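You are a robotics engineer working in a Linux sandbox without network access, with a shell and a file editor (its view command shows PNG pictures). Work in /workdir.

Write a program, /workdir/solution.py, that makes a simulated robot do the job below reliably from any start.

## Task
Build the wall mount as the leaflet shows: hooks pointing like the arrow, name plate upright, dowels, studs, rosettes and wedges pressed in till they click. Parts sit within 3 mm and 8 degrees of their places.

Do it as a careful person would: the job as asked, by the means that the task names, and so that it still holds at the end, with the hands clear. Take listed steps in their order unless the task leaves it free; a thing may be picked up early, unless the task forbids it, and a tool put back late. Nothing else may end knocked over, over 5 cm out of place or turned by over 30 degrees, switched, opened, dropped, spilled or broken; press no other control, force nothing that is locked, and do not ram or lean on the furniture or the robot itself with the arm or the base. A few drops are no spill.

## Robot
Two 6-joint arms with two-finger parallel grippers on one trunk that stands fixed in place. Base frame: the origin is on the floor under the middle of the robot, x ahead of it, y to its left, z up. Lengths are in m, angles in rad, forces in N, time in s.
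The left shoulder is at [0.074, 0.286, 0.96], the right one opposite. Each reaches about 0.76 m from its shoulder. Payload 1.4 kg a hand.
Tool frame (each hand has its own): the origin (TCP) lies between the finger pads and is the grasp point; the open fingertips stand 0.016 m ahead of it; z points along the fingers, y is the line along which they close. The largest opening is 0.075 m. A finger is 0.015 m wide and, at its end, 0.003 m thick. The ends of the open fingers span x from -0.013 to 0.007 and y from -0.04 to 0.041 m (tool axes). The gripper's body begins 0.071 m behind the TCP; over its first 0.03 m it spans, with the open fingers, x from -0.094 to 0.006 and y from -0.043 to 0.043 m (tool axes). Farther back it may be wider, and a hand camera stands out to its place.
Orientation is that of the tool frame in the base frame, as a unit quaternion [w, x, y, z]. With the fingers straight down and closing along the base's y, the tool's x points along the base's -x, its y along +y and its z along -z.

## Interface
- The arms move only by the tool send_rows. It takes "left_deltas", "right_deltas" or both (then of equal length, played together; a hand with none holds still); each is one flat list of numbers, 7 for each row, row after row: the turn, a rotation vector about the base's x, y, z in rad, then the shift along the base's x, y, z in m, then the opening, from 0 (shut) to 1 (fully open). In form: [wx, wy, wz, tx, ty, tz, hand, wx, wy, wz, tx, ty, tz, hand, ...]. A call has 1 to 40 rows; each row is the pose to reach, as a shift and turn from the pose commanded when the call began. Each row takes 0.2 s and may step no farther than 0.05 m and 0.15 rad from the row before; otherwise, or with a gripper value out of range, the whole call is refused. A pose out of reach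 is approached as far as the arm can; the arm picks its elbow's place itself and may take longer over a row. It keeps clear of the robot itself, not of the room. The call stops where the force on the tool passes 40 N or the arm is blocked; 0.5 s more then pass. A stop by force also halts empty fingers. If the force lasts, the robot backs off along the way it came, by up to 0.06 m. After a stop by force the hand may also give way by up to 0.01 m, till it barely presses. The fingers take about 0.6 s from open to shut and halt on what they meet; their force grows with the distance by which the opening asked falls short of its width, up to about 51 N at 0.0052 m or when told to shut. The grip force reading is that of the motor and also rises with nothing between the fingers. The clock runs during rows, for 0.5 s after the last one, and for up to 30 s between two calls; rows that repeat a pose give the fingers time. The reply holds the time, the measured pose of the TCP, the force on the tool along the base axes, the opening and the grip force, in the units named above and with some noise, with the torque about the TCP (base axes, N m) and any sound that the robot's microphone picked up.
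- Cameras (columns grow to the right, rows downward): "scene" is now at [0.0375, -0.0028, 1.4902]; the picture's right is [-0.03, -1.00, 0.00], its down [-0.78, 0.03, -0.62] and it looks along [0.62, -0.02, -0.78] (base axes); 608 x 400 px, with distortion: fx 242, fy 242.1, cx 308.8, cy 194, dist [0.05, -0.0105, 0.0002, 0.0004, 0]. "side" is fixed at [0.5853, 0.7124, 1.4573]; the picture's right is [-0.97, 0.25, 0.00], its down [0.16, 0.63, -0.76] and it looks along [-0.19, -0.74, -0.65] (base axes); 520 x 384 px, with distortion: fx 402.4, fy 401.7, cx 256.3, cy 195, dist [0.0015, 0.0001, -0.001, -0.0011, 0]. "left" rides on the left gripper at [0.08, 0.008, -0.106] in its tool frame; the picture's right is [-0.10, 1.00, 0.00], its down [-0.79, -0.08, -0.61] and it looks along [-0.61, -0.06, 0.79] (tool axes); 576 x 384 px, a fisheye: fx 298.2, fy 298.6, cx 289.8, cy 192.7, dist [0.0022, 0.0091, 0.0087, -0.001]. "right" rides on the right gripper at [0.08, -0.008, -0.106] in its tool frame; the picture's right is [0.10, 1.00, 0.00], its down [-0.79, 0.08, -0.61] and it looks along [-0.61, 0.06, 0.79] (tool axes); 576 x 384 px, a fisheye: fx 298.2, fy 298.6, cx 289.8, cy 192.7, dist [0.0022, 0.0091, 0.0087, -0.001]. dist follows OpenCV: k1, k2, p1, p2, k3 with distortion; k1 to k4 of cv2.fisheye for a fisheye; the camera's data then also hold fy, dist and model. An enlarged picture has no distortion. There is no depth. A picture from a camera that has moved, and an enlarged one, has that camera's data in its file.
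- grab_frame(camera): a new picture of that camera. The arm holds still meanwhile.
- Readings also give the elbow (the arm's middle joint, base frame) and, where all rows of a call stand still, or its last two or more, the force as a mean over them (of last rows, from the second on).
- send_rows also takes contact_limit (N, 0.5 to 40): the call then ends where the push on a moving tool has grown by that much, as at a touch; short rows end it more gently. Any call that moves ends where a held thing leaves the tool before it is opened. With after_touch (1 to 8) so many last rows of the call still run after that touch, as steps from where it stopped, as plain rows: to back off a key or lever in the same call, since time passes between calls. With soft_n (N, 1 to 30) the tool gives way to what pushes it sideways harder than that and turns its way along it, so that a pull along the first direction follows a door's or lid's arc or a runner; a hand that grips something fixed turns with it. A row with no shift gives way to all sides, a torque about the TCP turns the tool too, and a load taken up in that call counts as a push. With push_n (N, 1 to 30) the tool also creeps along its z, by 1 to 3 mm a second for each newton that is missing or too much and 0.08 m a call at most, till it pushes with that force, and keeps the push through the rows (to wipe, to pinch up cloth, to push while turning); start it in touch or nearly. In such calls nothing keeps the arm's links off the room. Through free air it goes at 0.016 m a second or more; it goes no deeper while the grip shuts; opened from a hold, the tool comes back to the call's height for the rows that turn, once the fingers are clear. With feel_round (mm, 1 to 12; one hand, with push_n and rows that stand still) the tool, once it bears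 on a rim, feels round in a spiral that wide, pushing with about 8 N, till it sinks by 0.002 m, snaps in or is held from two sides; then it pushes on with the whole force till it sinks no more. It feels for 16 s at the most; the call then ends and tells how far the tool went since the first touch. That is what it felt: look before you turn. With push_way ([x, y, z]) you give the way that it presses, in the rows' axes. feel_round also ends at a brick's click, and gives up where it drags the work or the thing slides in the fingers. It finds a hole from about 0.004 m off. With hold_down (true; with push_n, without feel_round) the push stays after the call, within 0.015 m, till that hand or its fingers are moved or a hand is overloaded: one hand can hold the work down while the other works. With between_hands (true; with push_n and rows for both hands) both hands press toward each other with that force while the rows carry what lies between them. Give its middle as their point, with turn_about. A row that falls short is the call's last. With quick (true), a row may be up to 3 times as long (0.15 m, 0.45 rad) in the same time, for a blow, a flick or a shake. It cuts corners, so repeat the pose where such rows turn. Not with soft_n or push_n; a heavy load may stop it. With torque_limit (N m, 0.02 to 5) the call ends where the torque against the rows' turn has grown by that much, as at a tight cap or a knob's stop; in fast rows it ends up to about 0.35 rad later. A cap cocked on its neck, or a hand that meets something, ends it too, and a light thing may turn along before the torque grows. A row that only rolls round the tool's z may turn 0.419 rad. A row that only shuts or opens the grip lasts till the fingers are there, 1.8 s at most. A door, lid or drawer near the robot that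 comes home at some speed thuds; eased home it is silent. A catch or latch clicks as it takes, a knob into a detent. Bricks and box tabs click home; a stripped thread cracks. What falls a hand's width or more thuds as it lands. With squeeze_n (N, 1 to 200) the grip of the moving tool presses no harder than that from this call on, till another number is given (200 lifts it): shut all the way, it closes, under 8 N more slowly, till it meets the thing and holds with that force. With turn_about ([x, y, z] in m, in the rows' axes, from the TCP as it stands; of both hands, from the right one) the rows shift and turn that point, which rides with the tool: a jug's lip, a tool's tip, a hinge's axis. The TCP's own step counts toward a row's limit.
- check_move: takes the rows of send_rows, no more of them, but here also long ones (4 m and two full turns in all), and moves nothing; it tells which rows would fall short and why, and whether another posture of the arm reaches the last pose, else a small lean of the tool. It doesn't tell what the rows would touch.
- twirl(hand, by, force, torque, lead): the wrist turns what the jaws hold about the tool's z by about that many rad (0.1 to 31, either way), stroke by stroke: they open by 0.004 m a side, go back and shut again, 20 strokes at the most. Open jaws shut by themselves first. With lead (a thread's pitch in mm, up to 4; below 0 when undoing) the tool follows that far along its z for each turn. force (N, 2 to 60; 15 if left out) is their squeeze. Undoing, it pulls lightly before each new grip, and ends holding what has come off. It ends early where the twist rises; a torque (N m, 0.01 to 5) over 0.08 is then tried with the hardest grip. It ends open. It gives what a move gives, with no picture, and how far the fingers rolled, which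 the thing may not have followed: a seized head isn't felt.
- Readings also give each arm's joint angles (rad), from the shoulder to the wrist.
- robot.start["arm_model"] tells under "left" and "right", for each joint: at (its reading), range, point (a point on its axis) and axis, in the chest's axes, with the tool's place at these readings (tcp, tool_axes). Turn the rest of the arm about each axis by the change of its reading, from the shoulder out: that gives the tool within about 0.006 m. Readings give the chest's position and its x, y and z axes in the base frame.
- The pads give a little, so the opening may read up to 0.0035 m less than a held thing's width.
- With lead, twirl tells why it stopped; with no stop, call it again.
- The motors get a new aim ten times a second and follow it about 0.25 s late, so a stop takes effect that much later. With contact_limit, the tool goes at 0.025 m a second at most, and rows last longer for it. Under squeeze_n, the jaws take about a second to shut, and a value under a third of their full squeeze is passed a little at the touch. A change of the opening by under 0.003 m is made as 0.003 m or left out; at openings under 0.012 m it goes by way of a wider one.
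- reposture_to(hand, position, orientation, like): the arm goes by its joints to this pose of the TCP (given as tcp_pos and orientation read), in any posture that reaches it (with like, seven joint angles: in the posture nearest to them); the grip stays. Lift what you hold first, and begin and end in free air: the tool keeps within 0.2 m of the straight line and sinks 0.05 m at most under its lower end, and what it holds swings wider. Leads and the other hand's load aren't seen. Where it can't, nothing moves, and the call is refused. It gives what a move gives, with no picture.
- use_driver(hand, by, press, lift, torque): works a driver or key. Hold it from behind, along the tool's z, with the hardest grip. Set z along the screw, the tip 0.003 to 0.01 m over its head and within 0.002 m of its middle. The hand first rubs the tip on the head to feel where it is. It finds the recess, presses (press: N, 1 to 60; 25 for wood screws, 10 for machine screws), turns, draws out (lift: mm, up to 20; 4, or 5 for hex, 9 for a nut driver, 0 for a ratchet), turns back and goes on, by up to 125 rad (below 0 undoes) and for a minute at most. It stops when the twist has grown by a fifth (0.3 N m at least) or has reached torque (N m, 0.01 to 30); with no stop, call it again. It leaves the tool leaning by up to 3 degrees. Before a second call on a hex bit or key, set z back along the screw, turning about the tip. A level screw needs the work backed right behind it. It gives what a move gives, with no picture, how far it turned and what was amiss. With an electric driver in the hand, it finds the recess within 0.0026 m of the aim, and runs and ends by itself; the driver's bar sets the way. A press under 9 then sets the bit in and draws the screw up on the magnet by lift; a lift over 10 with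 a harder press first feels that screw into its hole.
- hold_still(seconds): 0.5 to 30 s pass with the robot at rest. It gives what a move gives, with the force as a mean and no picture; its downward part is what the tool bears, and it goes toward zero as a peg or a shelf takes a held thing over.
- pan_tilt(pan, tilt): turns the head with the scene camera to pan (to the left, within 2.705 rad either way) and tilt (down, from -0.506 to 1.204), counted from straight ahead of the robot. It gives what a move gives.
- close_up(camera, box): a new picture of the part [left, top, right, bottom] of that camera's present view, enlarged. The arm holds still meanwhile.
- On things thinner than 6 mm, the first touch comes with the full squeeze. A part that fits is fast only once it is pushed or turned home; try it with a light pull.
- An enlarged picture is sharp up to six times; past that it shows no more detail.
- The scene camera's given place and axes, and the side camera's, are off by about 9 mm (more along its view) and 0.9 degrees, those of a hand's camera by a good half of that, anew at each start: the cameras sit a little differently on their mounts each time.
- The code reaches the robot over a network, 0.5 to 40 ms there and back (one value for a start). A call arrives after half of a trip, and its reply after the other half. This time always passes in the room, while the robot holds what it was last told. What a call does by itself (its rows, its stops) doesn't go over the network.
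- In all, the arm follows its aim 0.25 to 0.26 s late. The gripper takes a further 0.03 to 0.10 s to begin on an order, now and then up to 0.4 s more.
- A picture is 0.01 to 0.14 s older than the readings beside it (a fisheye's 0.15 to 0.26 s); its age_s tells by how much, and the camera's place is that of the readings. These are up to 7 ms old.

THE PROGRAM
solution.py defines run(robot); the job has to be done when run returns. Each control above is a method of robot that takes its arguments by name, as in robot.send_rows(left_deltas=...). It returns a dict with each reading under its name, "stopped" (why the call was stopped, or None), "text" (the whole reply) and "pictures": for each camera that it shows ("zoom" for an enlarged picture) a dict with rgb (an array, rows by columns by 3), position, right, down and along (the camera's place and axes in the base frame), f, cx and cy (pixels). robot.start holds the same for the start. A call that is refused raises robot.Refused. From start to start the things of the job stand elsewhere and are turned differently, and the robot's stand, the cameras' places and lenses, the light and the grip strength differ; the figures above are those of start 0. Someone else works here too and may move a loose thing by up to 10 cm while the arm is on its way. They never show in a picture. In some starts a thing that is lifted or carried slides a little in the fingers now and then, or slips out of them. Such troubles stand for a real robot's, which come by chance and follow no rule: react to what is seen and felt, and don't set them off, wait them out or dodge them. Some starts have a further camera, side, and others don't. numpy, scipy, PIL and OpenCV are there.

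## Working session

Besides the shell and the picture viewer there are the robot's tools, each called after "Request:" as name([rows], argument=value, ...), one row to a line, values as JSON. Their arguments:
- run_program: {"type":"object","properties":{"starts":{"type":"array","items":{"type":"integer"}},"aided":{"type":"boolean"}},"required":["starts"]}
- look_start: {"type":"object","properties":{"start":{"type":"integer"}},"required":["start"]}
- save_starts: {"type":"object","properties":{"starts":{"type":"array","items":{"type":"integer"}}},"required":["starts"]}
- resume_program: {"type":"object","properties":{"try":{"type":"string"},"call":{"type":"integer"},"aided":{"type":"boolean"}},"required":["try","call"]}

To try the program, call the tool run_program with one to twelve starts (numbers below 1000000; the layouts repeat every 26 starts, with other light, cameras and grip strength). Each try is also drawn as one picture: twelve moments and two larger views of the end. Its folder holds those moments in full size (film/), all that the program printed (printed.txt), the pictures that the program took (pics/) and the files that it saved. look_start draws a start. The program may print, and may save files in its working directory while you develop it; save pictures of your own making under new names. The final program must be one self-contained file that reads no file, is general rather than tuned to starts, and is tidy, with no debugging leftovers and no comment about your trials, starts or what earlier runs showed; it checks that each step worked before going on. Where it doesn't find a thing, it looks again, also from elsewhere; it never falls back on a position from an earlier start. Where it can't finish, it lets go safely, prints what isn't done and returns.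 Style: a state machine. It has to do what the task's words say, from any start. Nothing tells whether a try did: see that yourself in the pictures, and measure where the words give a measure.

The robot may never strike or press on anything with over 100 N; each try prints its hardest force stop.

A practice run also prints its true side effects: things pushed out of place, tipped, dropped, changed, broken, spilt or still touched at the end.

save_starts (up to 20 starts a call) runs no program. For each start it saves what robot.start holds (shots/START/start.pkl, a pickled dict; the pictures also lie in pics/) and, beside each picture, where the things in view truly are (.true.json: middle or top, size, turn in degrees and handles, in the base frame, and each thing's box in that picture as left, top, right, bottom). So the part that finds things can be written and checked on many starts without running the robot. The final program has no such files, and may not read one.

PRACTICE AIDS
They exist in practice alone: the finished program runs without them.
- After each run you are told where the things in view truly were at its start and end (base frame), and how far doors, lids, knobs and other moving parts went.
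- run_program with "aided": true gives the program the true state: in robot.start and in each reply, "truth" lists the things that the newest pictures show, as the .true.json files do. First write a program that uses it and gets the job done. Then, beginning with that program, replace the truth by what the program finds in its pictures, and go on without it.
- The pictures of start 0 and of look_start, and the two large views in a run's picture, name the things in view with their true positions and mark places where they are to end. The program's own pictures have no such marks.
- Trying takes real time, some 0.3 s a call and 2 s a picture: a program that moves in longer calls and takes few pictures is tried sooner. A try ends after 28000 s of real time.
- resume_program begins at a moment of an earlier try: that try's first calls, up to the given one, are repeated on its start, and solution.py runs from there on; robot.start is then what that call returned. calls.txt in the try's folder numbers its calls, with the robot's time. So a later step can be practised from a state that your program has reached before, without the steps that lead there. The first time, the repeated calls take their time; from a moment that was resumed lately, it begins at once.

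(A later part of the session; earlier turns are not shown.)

```bash
cd /workdir; cat src/62_holding.py src/65_bench.py src/46_grips.py
```

```text
# ---------------------------------------------------------------- parts seen from near

# The reaches of a fit to a close-up, from round to round.
FINE = (2 * MM, 1 * MM, 0.5 * MM, 0.35 * MM)


def likely_moves_of(part):
    """How far a part that stands by itself is likely to be from where it was seen."""
    if part.place:
        return likely_moves(1 * MM, 2 * MM, 2 * DEG, 2 * DEG)
    level = any(abs(part.pose[2, :3] @ rest.pose[2, :3]) > 0.995 for rest in part.kind.rests[:2])
    spins = is_round(part.kind) and abs(part.pose[2, 2]) > 0.97
    return likely_moves(2 * MM, (0.3 if level else 1.5) * MM, (1 if level else 4) * DEG, 1e-4 if spins else 5 * DEG)


def fit_at_rest(part, close, others, earlier):
    """The edges' support and the pose of a part that stands by itself, by a close-up and by earlier views."""
    kind, moves = part.kind, likely_moves_of(part)

    def fit(T):
        T, _ = fit_pose([close], kind.shape, T, moves, others, (5 * MM, 2 * MM))
        T, _ = fit_pose([*earlier, close], kind.shape, T, moves, others, FINE[1:3])
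        T, weights = fit_pose([close], kind.shape, T, moves * 0.1, others, FINE[2:3])
        return Guess(weights.sum() / (len(weights) + 3), T)

    best = fit(part.pose)
    if not part.seen_closely:
        rivals = [Guess(support - 0.06, T) for support, T in map(fit, turned_over(kind, best.pose))]
        best = best_first([best, *rivals])[0]
    if kind is PLATE and abs(best.pose[2, 2]) > 0.7 and not earlier:
        T, clear = read_label(close, best.pose)
        log("label", clear, apart(T, best.pose)[1])  # dev
        best = Guess(best.score, T) if clear > 0.08 else best
    return best


def pinched(held, grip):
    """Where a part that lies between open fingers at held comes to lie when they shut on it in about that grip."""
    pad = pose(EZ * 0.01)
    return nudged(inverse(grip), difference(held @ grip @ pad, pad) * (1, 0, 1, 0, 1, 0), pad[:3, 3])


def fit_in_fingers(view, shape, T, tool, others, margin):
    """The edges' support and the pose of a held part. A pose far from T has to be better by the margin."""
    x, y, z = tool[:3, :3].T
    across, none = unit(np.cross(y, apply(T, shape.middle) - view.eye)), np.zeros(3)

    def fit(start, side, depth, turn, reaches):
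        moves = [(*across * side, *none), (*np.cross(y, across) * depth, *none), (*y * 0.7 * MM, *none),
                 (*none, *y * turn), (*none, *x * 2 * DEG), (*none, *z * 1 * DEG)]
        U, weights = fit_pose([view], shape, start, np.array(moves), others, reaches)
        return Guess(weights.sum() / (len(weights) + 3), U)

    near = fit(T, 1.5 * MM, 0.8 * MM, 2 * DEG, FINE)
    far, turn = apart(near.pose, T)
    if near.score > 0.62 and far < 1.2 * MM and turn < 3 * DEG:
        return near
    pad = apply(tool, EZ * 0.01)
    starts = [nudged(T, np.r_[across * side * MM, y * angle * DEG], pad)
              for side in (0, -3.5, 3.5, -7, 7) for angle in (0, -8, 8, -16, 16)]
    rough = best_first(fit(V, 3 * MM, 3 * MM, 6 * DEG, (3 * MM, 1.5 * MM)) for V in starts)
    slid = best_first(fit(V, 3 * MM, 4 * MM, 6 * DEG, FINE[1:] + FINE[2:]) for _, V in rough[:4])[0]
    log("  slid?", short(difference(near.pose, T)), near.score, short(difference(slid.pose, T)), slid.score)  # dev
    return slid if slid.score > near.score + margin else near


def fits_mouth(kind, miss, slack):
    """Whether a part that is off by this shift and turn will go into its place."""
    x, y, _, roll, pitch, yaw = np.abs(miss) / slack
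    along, across, length = {HOOK: (1.5, 0.4, 12), BATTEN: (0.9, 1.0, 79), PLATE: (0.7, 0.7, 31),
                             WEDGE: (0.7, 1.0, 0)}.get(kind, (0.7, 0.7, 0))
    return x < along * MM and y + length * MM * yaw < across * MM and max(roll, pitch) < 1.5 * DEG
# ---------------------------------------------------------------- the things on the table

class Bench:
    """What is known about the table and the parts on it."""
    FINDING_ORDER = (BATTEN, HOOK, PLATE, WEDGE, ROSETTE, STUD, DOWEL)

    def __init__(self, base, leaflet, parts=None):
        self.leaflet = [(LEAFLET, leaflet)]
        self.ground = BARE_TRAY.plus(self.leaflet)
        self.ground.fill(apply(base, box_corners((-0.2, 0.172), (-0.44, 0.44), [0])), 0.125)
        self.ground.fill(box_corners((-1, 1), (-1, WALL), [0]), 1)
        self.parts, self.failures, self.doubts = parts or [], [], []
        self.latest, self.calm, self.count_when_calm = None, None, 0

    def things(self, without=None):
        return shapes_of(part for part in self.parts if part is not without)

    def relief(self, without=None):
        return self.ground.plus(self.things(without))

    def surroundings(self, without=None):
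        return Surroundings(self.relief(without), self.failures)

    def loose(self, kind=None):
        return [part for part in self.parts if part.place is None and kind in (None, part.kind)]

    def missing(self, kind):
        return kind.count - sum(part.kind is kind for part in self.parts)

    def doubted(self, kind):
        return sum(part.kind is kind for part in self.doubts)

    def open_places(self):
        """The empty places of the first step that has any."""
        taken = [part.place for part in self.parts]
        return next(filter(None, ([place for place in stage if place not in taken] for stage in STAGES)), [])

    def place_taken_by(self, part):
        """The empty place in which a loose part stands already, or None."""
        return next((place for place in self.open_places() if place.kind is part.kind and place.takes(part.pose)), None)

    def take_stock(self, view, covers=(), hints=()):
        """Checks the loose parts against a view straight down, and looks for those that are missing.

        A view without covers is the head camera's, and is compared with the calm one. Without hints, what is
        missing is put down where it is likeliest, as a doubtful part.
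        """
        finder = Finder(view, [part for part in self.parts if part.place], [*self.leaflet, *covers], self.doubts,
                        None if covers else self.calm)
        for part in sorted(self.loose(), key=lambda part: np.linalg.norm(part.middle - view.eye)):
            merit = finder.confirm(part)
            unchanged = not covers and part.seen_closely and finder.unchanged(part)
            if merit is None or merit > 0.3 or unchanged or covers and part.seen_closely:
                finder.accept(part)
            if merit is None or merit < 0.5: log("confirm", part.kind.name, part.middle / MM, merit, unchanged)  # dev
        self.parts = finder.parts
        known = len(self.parts)
        for sure in (True,) if hints else (True, False):
            for kind in filter(self.missing, self.FINDING_ORDER):
                least = 0.45 if sure else min(0.1 + 0.05 * self.doubted(kind), 0.4)
                finder.find(kind, self.missing(kind), least, hints)
        for part in self.parts[known:]:
            part.doubtful = part.merit < 0.5 or self.calm is not None and not covers
        if not covers:
            self.latest = finder.evidence.light
        for part in self.parts[known:]: log("found", part.kind.name, part.merit, (part.middle / MM).round(1), part.pose[:3, 2].round(2), yaw_of(part.pose) / DEG)  # dev
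        if len(self.parts) != known or known < 19: snap("stock", view, self.things(), 1)  # dev

    def settle(self):
        """Takes the head camera's latest view as the calm one, unless parts have gone missing."""
        if len(self.parts) >= self.count_when_calm:
            self.calm, self.count_when_calm = self.latest, len(self.parts)

    def guides_of(self, place):
        """The parts through and along which a part goes into this place."""
        placed = sorted((part for part in self.parts if part.place), key=lambda part: apart(part.pose, place.pose)[0])
        return [next(part for part in placed if part.kind is kind) for kind in place.guides]

    def play_at(self, place):
        """The shift and turn by which a place goes along with its guide."""
        if not place.guides:
            return np.zeros(6)
        guide = self.guides_of(place)[0]
        step = difference(guide.pose @ inverse(guide.place.pose) @ place.pose, place.pose)
        return step * (1, 1, 0, 0, 0, 1) * (0.4 if place.kind is STUD else 1)

    def next_transfer(self, places, arms):
        """The best next move of a part toward these places; None if there is none. Strays on the board go first."""
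        kind = places[0].kind
        strays = [part for part in self.loose() if TRAY.solids[1].covers(part.skin, 3 * MM)]
        for part in strays:
            transfer = plan_transfer(part, places if part.kind is kind else [], arms, self.surroundings(part), 4)
            if transfer:
                return transfer
        best = None
        for most, enough in ((1, 2.3), (4, 3.9)):
            for part in self.loose(kind):
                transfer = plan_transfer(part, places, arms, self.surroundings(part), most)
                if transfer and (best is None or transfer.cost < best.cost):
                    best = transfer
                if best and best.cost < enough:
                    return best
            if best and best.cost < 3.9:
                break
        return best
# ---------------------------------------------------------------- grips and places

PAD = np.array([(7, 16), (-5, 16), (-28, -9), (7, -9)], np.float32)
PAD_SPOTS = np.array([(3.5, 12.5), (-2.5, 12.5), (1, 11), (0.5, 7), (-2, 2)]) * MM


class Grips:
    """The ways to hold a kind of part: tool poses in the part's frame, their widths and their weakness, and
    how far back along the fingers the hand is clear of the part.

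    Each pinch is the axis along which the fingers close, the width there, the corners of the faces that the pads
    may bear on, and the points on which to put the pads. Lengths are in millimetres.
    """

    def __init__(self, kind, pinches):
        found = []
        for axis, width, (low, high), anchors in pinches:
            face = box_corners(*[np.arange(a, b + 0.1, 0.7) for a, b in zip(low, high)]) * MM
            face = face[::len(face) // 1500 + 1]
            for anchor, angle, (x, z) in itertools.product(anchors, np.arange(-180, 180, 5) * DEG, PAD_SPOTS):
                along = rotation(axis * angle) @ -(EX if axis[2] else EZ)
                T = pose(np.array(anchor) * MM, np.column_stack([np.cross(axis, along), axis, along])) @ pose((-x, 0, -z))
                hold = self.hold(apply(inverse(T), face)[:, ::2] / MM)
                skin = apply(inverse(T), kind.shape.skin)
                if hold > 2.5 and self.fits(skin, width * MM):
                    nearest = skin[np.abs(skin[:, 0]) < 0.012, 2].min()
                    weakness = 1.5 * max(1 - hold / 13, 0) ** 2 + 0.6 * abs(axis[2])
                    found.append((T, width * MM, weakness, TIP - nearest + 0.01))
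        self.poses, self.widths, self.weakness, self.retreats = map(np.array, zip(*found))

    @staticmethod
    def hold(face):
        """How far the face stretches over the pad, leaving out the pad's border."""
        normals = unit(np.roll(PAD, -1, 0) - PAD) @ [(0, 1), (-1, 0)]
        covered = face[(face @ normals.T - (PAD * normals).sum(1) > 1.5).all(1)]
        return np.linalg.norm(np.ptp(covered, axis=0)) if len(covered) else 0.0

    @staticmethod
    def fits(skin, width):
        """Whether the gripper can come in along its fingers without touching the part."""
        x, y, z = skin.T
        far, thick = (np.interp(-z, -FINGER[:, 0], FINGER[:, column]) for column in (1, 2))
        beside = (np.abs(y) > width / 2 + 0.3 * MM) & (np.abs(y) < width / 2 + thick + 0.01)
        beside &= (z < TIP + 2 * MM) & (x < FINGER_EDGE + 2 * MM) & (x > far - 3 * MM)
        return not (beside | ((z < -0.05) & (x < 0.02)) | ((z < -0.09) & (x < 0.11))).any()


def along_z(*heights):
    return [(0, 0, z) for z in heights]


def end_on(length, x, y):
    """The pinches that hold a part by its two ends."""
    return [(way * EZ, length, ((-x, -y, length / 2), (x, y, length / 2)), along_z(length / 2)) for way in (1, -1)]


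PINCHES = {
    DOWEL: [(EY, 12, ((0, 0, 1.5), (0, 0, 32.5)), along_z(17, 23, 29)), end_on(34, 3, 3)[0]],
    BATTEN: [(EY, 40, ((-45, 0, 0), (45, 0, 14)), [(x, 0, z) for x in (-15, 0, 15) for z in (7, 10)]),
             (EX, 49.2, ((0, -10, 0), (0, 10, 14)), [(0, y, z) for y in (-2.5, 0, 2.5) for z in (9, 12)])],
    PLATE: [(way * EX, 32, ((0, -30, 0), (0, 30, 9)), [(0, y, z) for y in (-8, 8) for z in (5, 7.5)])
            for way in (1, -1)],
    STUD: [(EY, 14, ((0, 0, 19), (0, 0, 27)), along_z(21, 23, 25)), *end_on(30, 2, 2)],
    ROSETTE: [(EY, 28, ((0, 0, 11), (0, 0, 20)), along_z(13.5, 15.5, 17.5)), *end_on(26, 2, 2)],
    HOOK: [pinch for way in (1, -1) for pinch in (
        (way * EY, 19, ((-12, 0, 0), (12, 0, 68)), along_z(35, 48, 59)),
        (way * EX, 24, ((0, -9.5, 0), (0, 9.5, 49)), along_z(24, 33)),
        (way * EX, 40, ((8, -9.5, 58), (8, 9.5, 62)), [(8, 0, 58)]))],
    WEDGE: [(EY, 18, ((-3.5, 0, 11), (3.5, 0, 36)), [(0, 0, 22), (0, 0, 31), (-1.5, 0, 33), (-3, 0, 33)]),
            (EX, 7, ((0, -9, 11), (0, 9, 36)), along_z(22, 30)), *end_on(36, 2, 8)]}


@functools.lru_cache(maxsize=None)
def grips_of(kind):
    return Grips(kind, PINCHES[kind])


def is_round(kind):
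    return kind.rests[0].period == 0


def alike(kind, T):
    """The poses in which the part would fill the same space as at T, as far as they matter for a grip."""
    spins = [0] if kind in (PLATE, HOOK) else [0, np.pi]
    if is_round(kind) and abs(T[2, 2]) > 0.97:
        spins = np.arange(24) * np.pi / 12
    elif is_round(kind):
        T = T @ flat_pose(0, 0, 0, np.arctan2(T[2, 1], T[2, 0]))
    poses = [T @ flat_pose(0, 0, 0, spin) for spin in spins]
    if kind in (DOWEL, BATTEN):
        poses += [U @ pose(2 * kind.shape.middle, rotation(EY * np.pi)) for U in poses]
    return np.array(poses)


def turned_over(kind, T):
    """The poses that may be mistaken for T from afar, since the part fills much the same box in them."""
    level = unit(T[:3, np.abs(T[2, :3]).argmin()] * (1, 1, 0))
    axes = [EZ, level, np.cross(EZ, level)] if kind in (STUD, ROSETTE, HOOK, WEDGE) else []
    return [nudged(T, np.r_[0, 0, 0, axis * np.pi], apply(T, kind.shape.middle)) for axis in axes]


class Place:
    """Where a part belongs: its pose there, how far it slides in from above, and whether it clicks.

    Its guides are the kind of part through which it goes, and then the kind along which it slides.
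    """

    def __init__(self, kind, x, y, z, travel, clicks=False, guides=()):
        self.kind, self.pose, self.travel, self.clicks, self.guides = kind, flat_pose(x, y, z), travel, clicks, guides

    def mouth(self, height):
        """The pose at that height over the one in which the part begins to enter; in a slot, that is farther back."""
        behind = {HOOK: 1.5 * MM, WEDGE: 0.7 * MM + max(height - 3 * MM, 0) / 2}.get(self.kind, 0)
        return shifted(self.pose, (-behind, 0, self.travel + height))

    @property
    def last_rim(self):
        """The part's height below which it has passed the mouths of all its holes."""
        return BOARD if self.kind is STUD else self.pose[2, 3] + self.travel

    def nearest(self, T):
        """Of the poses that fill the same space as T, the one that is turned most like this place."""
        poses = alike(self.kind, T)
        best = poses[apart(poses, self.pose)[1].argmin()]
        return best @ flat_pose(0, 0, 0, -yaw_of(best)) if is_round(self.kind) else best

    def takes(self, T):
        """Whether a part at T is in this place, though maybe not yet all the way down."""
        step = difference(self.nearest(T), self.pose)
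        spots = np.c_[STUD_HOLES, (0, 0)] if self.kind is PLATE else np.zeros((1, 3))
        aside = np.linalg.norm((apply(self.nearest(T), spots) - apply(self.pose, spots))[:, :2], axis=1).max()
        return (aside < (1.5 if self.kind is PLATE else 3) * MM and -3 * MM < step[2] < max(self.travel - 2 * MM, 2 * MM)
                and np.linalg.norm(step[3:]) < (7 if step[2] < 2 * MM else 14) * DEG)


SLOTS = [(x, y) for x in (0.041, -0.041) for y in (0.075, -0.075)]
# The leaflet's steps. Within a step, far places come before near ones, whose parts would be in the hand's way.
STAGES = [[Place(DOWEL, x, y, 6 * MM, 13 * MM, True) for x, y in DOWEL_HOLES[:2]],
          [Place(DOWEL, x, y, 6 * MM, 13 * MM, True) for x, y in DOWEL_HOLES[2:]],
          [Place(BATTEN, 0, y, BOARD, 21 * MM) for y in (0.075, -0.075)],
          [Place(PLATE, 0, 0, BOARD, 0)],
          [Place(STUD, x, y, 9 * MM, 19 * MM, True, [PLATE]) for x, y in STUD_HOLES],
          [Place(ROSETTE, x, y, 8 * MM, 11 * MM, True) for x, y in ROSETTE_HOLES],
          [Place(HOOK, x + 3.4 * MM, y, BOARD, 14 * MM, guides=[BATTEN]) for x, y in SLOTS[:2]],
          [Place(HOOK, x + 3.4 * MM, y, BOARD, 14 * MM, guides=[BATTEN]) for x, y in SLOTS[2:]],
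          [Place(WEDGE, x - 12.5 * MM, y, BOARD, 14 * MM, True, [BATTEN, HOOK]) for x, y in SLOTS]]
PLACES = [place for stage in STAGES for place in stage]
```

```bash
cd /workdir; cat src/58_planning.py src/50_arms.py
```

```text
# ---------------------------------------------------------------- planning

# From roomy to tight: the play of each open finger, the room at its side in mm, the room below it, and the cost.
ROOMS = ((7 * MM, 4, 2.5 * MM, 0.0), (4.5 * MM, 2, 1.5 * MM, 0.35), (2.5 * MM, 1, 0.7 * MM, 1.1),
         (2 * MM, 0, 0.0, 4.0))
# How unsure it is to put a part down in each of its rests for a new grip; None where that isn't done.
UNSURE = {DOWEL: (0.3, 0.5), BATTEN: (0.2, None, None), PLATE: (0.2, 0.6, None), STUD: (None, 0.8, 0.8),
          ROSETTE: (0.3, 0.3, 0.6, 0.6), HOOK: (0.2, 0.3, 0.3, 0.3, None, None), WEDGE: (0.9, 0.3, None, None)}

Station = namedtuple("Station", "pose tool play place")
Transfer = namedtuple("Transfer", "arm part width retreat source target cost")


class Surroundings:
    """The things that a hand has to keep clear of, and the tool poses at which something has gone wrong."""

    def __init__(self, relief, failures=()):
        self.relief, self.failures = relief, failures
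        self.grown = [relief.grown(side) for _, side, _, _ in ROOMS]

    def room(self, tools, widths, retreats):
        """For each tool pose, the first of ROOMS that it has, also on its way back; len(ROOMS) if none."""
        def clear(chosen, k, points, shares):
            for share in shares:
                poses = (tools[chosen] @ pose(np.outer(retreats[chosen], -EZ * share))).astype(np.float32)
                chosen = chosen[self.grown[k].clearance(apply(poses, points)) > ROOMS[k][2]]
            return chosen

        found = np.full(len(tools), len(ROOMS))
        for width in np.unique(widths):
            chosen = np.flatnonzero((widths == width) & (self.grown[0].clearance(wrist_points(tools)) > 0))
            for k in reversed(range(len(ROOMS))):
                gap = round((width + 2 * ROOMS[k][0]) / MM)
                chosen = clear(chosen, k, finger_points(gap, round(width / MM)), (0, 0.5, 1))
                if k >= 2:
                    chosen = clear(chosen, 0 if k == 2 else k, body_points(gap + (6 if k == 2 else 0)), (0, 1))
                found[chosen] = k
        return found

    def drawbacks(self, tools, points):
        """What it costs at each tool pose that the camera doesn't see these points, or that it has failed before."""
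        costs = 1 - self.relief.openness(tools[:, :3] @ CAMERA, points[::len(points) // 9 + 1])
        for failure in self.failures:
            near = np.flatnonzero(np.linalg.norm(tools[:, :3, 3] - failure[:3, 3], axis=1) < 0.03)
            if len(near):
                far, turn = apart(tools[near], failure)
                costs[near] += 1.5 * np.exp(-(far / 0.015) ** 2 - (turn / 0.3) ** 2)
        return costs

    def free_spots(self, radius, count, highest):
        """Level spots up to that height with that much room around them, roomiest first, as (x, y, z)."""
        heights = self.relief.heights[::2, ::2]
        level = (cv2.dilate(heights, None) - cv2.erode(heights, None) < MM) & (heights < highest + MM)
        x, y = np.moveaxis(np.moveaxis(np.indices(heights.shape), 0, -1) * 2 * MM + Relief.CORNER, -1, 0)
        level &= (x > MAT[0]) & (x < MAT[1]) & (np.abs(y) < MAT[2] + 0.1)
        room = cv2.distanceTransform(level.astype(np.uint8), cv2.DIST_L2, 3) * 2 * MM
        merit = np.where(room > radius, np.minimum(room, radius + 0.02) - 0.04 * np.hypot(x + 0.1, y) + 1, 0)
        spots = []
        while len(spots) < count and merit.max() > 0:
            best = np.unravel_index(merit.argmax(), merit.shape)
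            spots.append((x[best], y[best], heights[best]))
            merit[np.hypot(x - x[best], y - y[best]) < 0.06] = 0
        return spots


def strain(arm, tools):
    """The cost of each tool pose for an arm: infinite out of reach, and rising toward the joints' limits."""
    margin = arm.margin(tools)
    return np.where(margin > 0.06, 0.5 * np.maximum(1 - margin / 0.4, 0) ** 2, np.inf)


class Stop:
    """A pose of a part, with what it costs each arm to hold it there in each grip."""

    def __init__(self, kind, grips, T, arms, toll=0.0, place=None, rise=0.02):
        poses = alike(kind, T)
        self.kind, self.pose, self.toll, self.place, self.grips = kind, T, toll, place, grips
        up = poses[:, 2, :3]
        level = (np.abs(up @ grips.poses[:, :3, 1].T) < 0.52) & (up @ grips.poses[:, :3, 2].T < -0.4)
        which, self.grip = np.nonzero(level)
        self.poses = poses[which]
        self.tools = self.poses @ grips.poses[self.grip]
        floor = TABLE if place or toll == 0 else apply(T, kind.shape.corners)[:, 2].min()
        self.keep((self.tools[:, 2, :3] @ GRIPPER_CORNERS.T).min(1) + self.tools[:, 2, 3] > floor + 0.7 * MM)
        self.costs = np.array([np.maximum(strain(arm, self.tools), strain(arm, shifted(self.tools, EZ * rise)))
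                               for arm in arms]) + 0.3 * (1 - self.tools[:, 2, 2] ** 2) * (2 if place else 1)
        self.rooms = None
        self.tabulate()

    def keep(self, chosen):
        self.grip, self.poses, self.tools = self.grip[chosen], self.poses[chosen], self.tools[chosen]

    def tabulate(self):
        reached = np.isfinite(self.costs).any(0)
        self.keep(reached)
        self.costs = self.costs[:, reached]
        self.rooms = None if self.rooms is None else self.rooms[reached]
        self.table = np.full((len(self.costs), len(self.grips.poses)), np.inf, np.float32)
        for row, costs in zip(self.table, self.costs):
            np.minimum.at(row, self.grip, costs)

    def check(self, surroundings):
        """Adds what the things around cost; until then, the costs are hopeful."""
        self.rooms = surroundings.room(self.tools, self.grips.widths[self.grip], self.grips.retreats[self.grip])
        self.costs = self.costs + np.array([room[3] for room in ROOMS] + [np.inf])[self.rooms]
        self.tabulate()
        self.costs += 0.6 * surroundings.drawbacks(self.tools, apply(self.pose, self.kind.shape.skin))
        self.tabulate()

    def station(self, arm_index, grip):
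        best = np.where(self.grip == grip, self.costs[arm_index], np.inf).argmin()
        return Station(self.poses[best], self.tools[best], ROOMS[self.rooms[best]][0], self.place)


def stops_between(kind, grips, arms, surroundings, on_board=True):
    """The poses in which a part may be put down to be taken anew; a pale one would hardly show on the board."""
    highest = BOARD if on_board and kind.colour != "pale" else 0
    stops = [Stop(kind, grips, T, arms, 0.4) for T in kind.seats
             if surroundings.relief.clearance(apply(T, kind.shape.skin)) > -MM]
    for rest, toll in zip(kind.rests, UNSURE[kind]):
        if toll is not None:
            radius = np.linalg.norm(apply(rest.pose, kind.shape.corners)[:, :2], axis=1).max()
            for spot in surroundings.free_spots(min(radius, 0.045) + 8 * MM, 12, highest):
                for yaw in np.arange(0, max(rest.period, 0.1) - 0.01, np.pi / 6):
                    T = flat_pose(*spot, yaw) @ rest.pose
                    if surroundings.grown[0].clearance(apply(T, kind.shape.skin)) > -MM:
                        stops.append(Stop(kind, grips, T, arms, toll))
    return stops


def stops_at(places, grips, arms):
    """The poses in which a part may be let go at these places; short of home, it has to be pressed afterwards."""
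    return [Stop(place.kind, grips, shifted(place.pose, EZ * short), arms, 0.8 * (short > 0) + short * 90, place,
                 place.travel + 5 * MM - short)
            for place in places for short in np.arange(0, place.travel - 4 * MM if place.clicks else MM, 3 * MM)]


def cheapest_route(start, stops, goals, surroundings, most):
    """The cost and the legs (arm's index, grip, stop, next stop) of the best way to a goal in so many legs at most."""
    weakness, nodes = start.grips.weakness + 1, [start, *stops, *goals]
    tolls = np.array([node.toll for node in nodes], np.float32)
    tables = np.array([node.table for node in nodes]).reshape(len(nodes), -1)
    while True:
        left = np.where(np.arange(len(nodes)) > len(stops), tolls, np.inf)
        choices = []
        for _ in range(most):
            ahead = np.flatnonzero(np.isfinite(left))
            onward = tables[ahead] + left[ahead, None]
            totals = tables + (onward.min(0, initial=np.inf) + np.tile(weakness, 2)).astype(np.float32)
            choices.append((totals.argmin(1), ahead[onward.argmin(0)] if len(ahead) else None))
            left = np.where(np.arange(len(nodes)) > len(stops), tolls, totals.min(1) + tolls)
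        if not np.isfinite(left[0]):
            return np.inf, []
        legs, visited = [], [0]
        for holds, targets in reversed(choices):
            if visited[-1] <= len(stops):
                hold = holds[visited[-1]]
                legs.append((*divmod(hold, len(weakness)), nodes[visited[-1]], nodes[targets[hold]]))
                visited.append(targets[hold])
        unchecked = [k for k in set(visited) if nodes[k].rooms is None]
        if not unchecked:
            return left[0], legs
        for k in unchecked:
            nodes[k].check(surroundings)
            tables[k] = nodes[k].table.ravel()


def plan_transfer(part, places, arms, surroundings, most):
    """The first leg of the best way to bring a part to one of the places, or off the board if none are given."""
    kind, grips = part.kind, grips_of(part.kind)
    start = Stop(kind, grips, part.pose, arms)
    start.check(surroundings)
    if not len(start.tools):
        return None
    stops = stops_between(kind, grips, arms, surroundings) if most > 1 and places else []
    goals = stops_at(places, grips, arms) if places else stops_between(kind, grips, arms, surroundings, on_board=False)
    cost, legs = cheapest_route(start, stops, goals, surroundings, most)
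    if not legs:
        return None
    log("route", kind.name, cost, [(int(a), (t.pose[:3, 3] / MM).round().tolist(), round(float(t.pose[2, 2]), 1)) for a, _, _, t in legs])  # dev
    arm, grip, source, target = legs[0]
    return Transfer(arms[arm], part, grips.widths[grip], grips.retreats[grip],
                    source.station(arm, grip), target.station(arm, grip), cost)


def plan_release(transfer, held, places, surroundings):
    """Where to let go of a part that lies in the tool frame at held: at one of the places, else on a free spot."""
    kind, arms = transfer.part.kind, [transfer.arm]
    grips = SimpleNamespace(poses=inverse(held)[None], widths=np.array([transfer.width]),
                            retreats=np.array([transfer.retreat]))
    for stops in (lambda: stops_at(places, grips, arms), lambda: stops_between(kind, grips, arms, surroundings)):
        stops = [stop for stop in stops() if len(stop.tools)]
        for stop in stops:
            stop.check(surroundings)
        best = min(stops, key=lambda stop: stop.toll + stop.table.min(), default=None)
        if best and len(best.tools):
            return best.station(0, 0)
    return None


def cheapest_pose(arms, tools, costs):
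    """The arm and the tool pose with the least of these costs; None if all are infinite."""
    arm, best = np.unravel_index(costs.argmin(), costs.shape)
    return (arms[arm], tools[best]) if np.isfinite(costs[arm, best]) else None


def plan_look(part, arms, surroundings):
    """The arm and the tool pose from which its camera sees a part best; None if there is none."""
    yaws, tilts, backs = box_corners(np.arange(-150, 151, 15) * DEG, np.arange(-20, 61, 10) * DEG, (0.075, 0.11, 0.15)).T
    tools = np.array([tool_pose(part.middle, yaw, tilt) @ pose((-0.015, 0, -back))
                      for yaw, tilt, back in zip(yaws, tilts, backs)])
    costs = np.array([strain(arm, tools) for arm in arms]) + tilts ** 2 + 6 * backs
    clear = np.minimum(*map(surroundings.grown[0].clearance, (apply(tools, hand_points(FULL_GAP)), wrist_points(tools))))
    return cheapest_pose(arms, tools, np.where(clear > 0.015, costs + 2 * surroundings.drawbacks(tools, part.skin), np.inf))


def plan_touch(spot, gap, arms, surroundings, stroke=np.zeros(3)):
    """The arm and the tool pose with which a fingertip bears on a spot and can go on by the stroke; None if none can.

    With a gap, the fingers stand one behind the other along x, and the farther one bears.
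    """
    tools = []
    for yaw, tilt, lean in itertools.product(np.arange(-150, 151, 15), np.arange(-30, 51, 5), np.arange(-45, 46, 5)):
        T = tool_pose((0, 0, 0), yaw * DEG, tilt * DEG) @ pose(R=rotation(EX * lean * DEG))
        if T[2, 2] < -0.6 and (not gap or abs(yaw) == 90):
            sides = gap / 2 + np.array([0, 3 * MM]) if gap else np.array([-3, 3]) * MM
            corners = apply(T, box_corners((FINGER[0, 1], FINGER_EDGE), sides * np.sign(T[0, 1] + 1e-9), [TIP]))
            lowness = np.exp((corners[:, 2].min() - corners[:, 2]) / MM)
            tools.append(shifted(T, spot - np.average(corners, 0, lowness)))
    tools = np.array(tools)
    ways = [shifted(tools, by) for by in (0, stroke / 2, stroke, EZ * 0.02)]
    costs = np.array([np.max([strain(arm, way) for way in ways], axis=0) for arm in arms])
    costs += 2 * (1 - tools[:, 2, 2] ** 2) + 0.1 * (tools[:, 0, 0] + 1) + 0.3 * surroundings.drawbacks(tools, spot[None])
    fingers, body = finger_points(round(gap / MM), round(gap / MM)), body_points(round(gap / MM))
    tolls = np.full(len(tools), np.inf)
    for grown, (_, _, below, toll) in reversed(list(zip(surroundings.grown[:3], ROOMS))):
        clear = [np.minimum(grown.clearance(apply(way, fingers)), surroundings.grown[0].clearance(apply(way, body)))
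                 for way in ways[:3 if stroke.any() else 1]]
        tolls[np.min(clear, axis=0) > below] = toll
    return cheapest_pose(arms, tools, costs + tolls)


def plan_drag(part, arms, surroundings):
    """The arm, the tool pose and the stroke with which a fingertip drags a part into the open; None if none can."""
    skin, relief = part.skin, surroundings.relief
    top = skin[(skin[:, 2] - np.linalg.norm((skin - part.middle)[:, :2], axis=1)).argmax()]
    crowding = Relief(cv2.GaussianBlur(np.maximum(relief.heights - np.float32(skin[:, 2].min()), 0), (0, 0), 25))
    strokes = [stroke for length in (0.02, 0.04) for stroke in drum(0, 0, length, [0])
               if relief.clearance(skin + np.linspace(stroke / 8, stroke, 8)[:, None]).min() > -1.5 * MM]
    strokes.sort(key=lambda stroke: crowding.at(top + stroke) + 0.02 * np.linalg.norm((top + stroke)[:2] - (-0.12, 0)))
    for stroke in strokes[:4]:
        found = plan_touch(top, 0.0, arms, surroundings, stroke)
        if found:
            return *found, stroke
    return None
# ---------------------------------------------------------------- arms

LOWEST = np.array([-2.583, -1.536, 0.45, -1.536, 0.035, -2.059])
HIGHEST = np.array([3.019, 2.059, 3.054, 1.536, 3.107, 2.059])
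SQUARE = np.array([0, 0, np.pi / 2, np.pi / 2, np.pi / 2, 0])
FULL_GAP = 0.075
MOTOR_GIVE = 1 / 420


def turns_about(axis, angles):
    cross = np.cross(np.eye(3), axis)
    angles = np.asarray(angles)[..., None, None]
    return np.eye(3) + np.sin(angles) * cross + (1 - np.cos(angles)) * (cross @ cross)


class Linkage:
    """The drawn geometry of one arm, in the base frame. Poses and joint angles may come in stacks."""

    def __init__(self, side):
        self.side = side
        self.axes = np.array([-EZ * side, EY, EY, EY, EX * side, EZ * side])
        self.points = np.array([(x, 0.3 * side, z) for x, z in (
            (0.06, 0.96), (0.08, 0.96), (0.08, 1.224), (0.325, 1.284), (0.325, 1.21), (0.325, 1.21))])
        self.tool = tool_pose((0.281, 0.3 * side, 1.0437))

    def chain(self, q):
        """The joints' axes and places, and the tool's pose."""
        T = np.broadcast_to(np.eye(4), q.shape[:-1] + (4, 4))
        axes, points = [], []
        for k, (axis, point) in enumerate(zip(self.axes, self.points)):
            axes.append(T[..., :3, :3] @ axis)
            points.append(T[..., :3, :3] @ point + T[..., :3, 3])
            R = turns_about(axis, q[..., k] - SQUARE[k])
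            T = T @ pose(point - R @ point, R)
        return np.stack(axes, -2), np.stack(points, -2), T @ self.tool

    def joints(self, T):
        """The joint angles for a tool pose; the elbow comes out straight where the pose is too far."""
        x, z = T[..., :3, 0], T[..., :3, 2]
        wrist = T[..., :3, :] @ WRIST - self.points[0]
        outward = unit(wrist * (1, 1, 0))
        pitch = np.arctan2((z * outward).sum(-1), -z[..., 2])
        far = (wrist * outward).sum(-1) - 0.02 - 0.074 * np.sin(pitch)
        high = wrist[..., 2] + 0.074 * np.cos(pitch)
        upper, lower = 0.264, np.hypot(0.245, 0.06)
        bend = np.arccos(np.clip((far ** 2 + high ** 2 - upper ** 2 - lower ** 2) / (2 * upper * lower), -1, 1))
        shoulder = np.pi / 2 - np.arctan2(high, far) - np.arctan2(lower * np.sin(bend), upper + lower * np.cos(bend))
        elbow = bend + np.arctan2(0.06, 0.245)
        back = -np.cos(pitch)[..., None] * outward - np.sin(pitch)[..., None] * EZ
        swing = np.arcsin(np.clip((z * np.cross(EZ, outward)).sum(-1), -1, 1))
        roll = np.arctan2((x * np.cross(z, back)).sum(-1), (x * back).sum(-1))
        return np.stack([-self.side * np.arctan2(outward[..., 1], outward[..., 0]), shoulder, elbow,
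                         np.pi - pitch - shoulder - elbow, np.pi / 2 + self.side * swing, -self.side * roll], -1)

    def loads(self, q):
        """The torques with which the arm's weight bears on its joints."""
        axes, points, tool = self.chain(q)
        weights = [(1, 1.3, points[..., 1:3, :].mean(-2)), (2, 1.0, points[..., 2:4, :].mean(-2)),
                   (3, 0.5, points[..., 3, :]), (4, 0.4, points[..., 4, :]),
                   (5, 0.7, tool[..., :3, :] @ np.array([-0.044, 0, -0.1, 1]))]
        return sum((np.cross(centre[..., None, :] - points, -9.8 * mass * EZ) * axes).sum(-1) * (np.arange(6) <= link)
                   for link, mass, centre in weights)


class Arm:
    """One arm, with what its camera has shown about the errors of its readings.

    The errors are the joints' zeros, the joints' give under load, and a shift of the arm's foot.
    """
    USUAL = np.r_[np.zeros(6), np.array([0, 0.04, 0.15, 0.35, 0.75, 0]) * DEG, np.zeros(3)]
    SPREAD = np.r_[np.full(6, 2.0) * DEG, np.array([0.001, 0.03, 0.08, 0.15, 0.25, 0.001]) * DEG, np.full(3, 0.012)]

    def __init__(self, hand):
        self.hand = hand
        self.side = 1 if hand == "left" else -1
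        self.linkage = Linkage(self.side)
        self.errors = self.USUAL.copy()
        self.base = np.eye(4)
        self.mount, self.mount_known = np.eye(4), False
        self.sightings = []
        self.offset = self.lag = np.zeros(6)
        self.opening = 1.0
        self.commanded = self.read = self.q = self.gap = None

    def take_readings(self, reply):
        w, *vector = reply[self.hand + "_orientation"]
        self.read = pose(reply[self.hand + "_tcp_pos"], Rotation.from_quat([*vector, w]).as_matrix())
        self.q = self.linkage.joints(self.read)
        self.gap = reply[self.hand + "_finger_gap"]

    def pose_at(self, q, errors=None):
        """Where the tool is in the work frame when the joints read q."""
        errors = self.errors if errors is None else errors
        true = q + errors[:6] + errors[6:12] * self.linkage.loads(q)
        return shifted(self.base, errors[12:]) @ self.linkage.chain(true)[2]

    @property
    def tool(self):
        """Where the tool is now, with the offset that the last look has shown."""
        return nudged(self.pose_at(self.q), self.offset)

    @property
    def aim(self):
        """Where the tool would be if the joints had reached their command."""
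        return nudged(self.pose_at(self.linkage.joints(self.commanded)), self.offset)

    @property
    def calibrated(self):
        return len(self.sightings) >= 5

    @property
    def shoulder(self):
        return apply(self.base, self.linkage.points[0])

    @property
    def parked(self):
        """The readings at which the arm leaves the table to the other arm and to the head camera."""
        return self.linkage.joints(tool_pose((0.2, 0.43 * self.side, 1.04), 0.5 * self.side, 0.25))

    def straight(self, A, B, stride):
        """The readings along a straight line of the tool."""
        far, turn = apart(A, B)
        shares = np.linspace(0, 1, int(max(far / stride, turn / 0.1)) + 2)[1:]
        return list(self.joints_for(np.array([nudged(between(A, B, share), -self.offset) for share in shares])))

    def raised(self, T, height):
        """T raised to a height, and moved to or from the shoulder as far as it takes to stay in reach."""
        return T if T[2, 3] >= height else self.within_reach(shifted(T, EZ * (height - T[2, 3])))

    def within_reach(self, T):
        inward = unit((self.shoulder - T[:3, 3]) * (1, 1, 0))
        poses = shifted(T, np.outer(np.outer(np.arange(60) * 5 * MM, (1, -1)), inward))
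        return poses[(self.margin(poses) > 0.05).argmax()]

    def unloaded(self, T):
        """The readings at which the tool would be at T if the joints didn't give."""
        return self.linkage.joints(inverse(shifted(self.base, self.errors[12:])) @ T) - self.errors[:6]

    def joints_for(self, T):
        """The readings at which the tool is at T."""
        q = self.unloaded(T)
        return q - self.errors[6:12] * self.linkage.loads(q)

    def bearing(self, q, force):
        """The command with which the tool stays where the readings q put it, while it presses down with that force."""
        axes, points, tool = self.linkage.chain(q)
        torques = -force * np.cross(axes, apply(tool, EZ * TIP) - points)[:, 2]
        return q + torques * (MOTOR_GIVE + self.USUAL[6:12])

    def margin(self, T):
        """The angle that is left to the nearest joint limit or to the wall with the tool at T; below zero out of reach."""
        q = self.unloaded(T)
        return np.minimum(np.minimum(q - LOWEST, HIGHEST - q).min(-1), (T[..., 1, :] @ WRIST - WALL - 0.09) * 4)

    def learn(self, tool):
        """Takes in that the tool has just been seen at this pose."""
        self.sightings.append((self.q, inverse(self.base) @ tool))
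        q, seen = map(np.array, zip(*self.sightings[:10], *self.sightings[10:][-70:]))
        noise = np.repeat([0.7 * MM, 0.15 * DEG], 3)

        def misfit(x):
            off = difference(self.base @ seen, self.pose_at(q, self.USUAL + x * self.SPREAD)) / noise
            return np.r_[(off / (1 + (off / 3) ** 2) ** 0.25).ravel(), x]

        start = (self.errors - self.USUAL) / self.SPREAD
        self.errors = self.USUAL + least_squares(misfit, start, max_nfev=8).x * self.SPREAD
```

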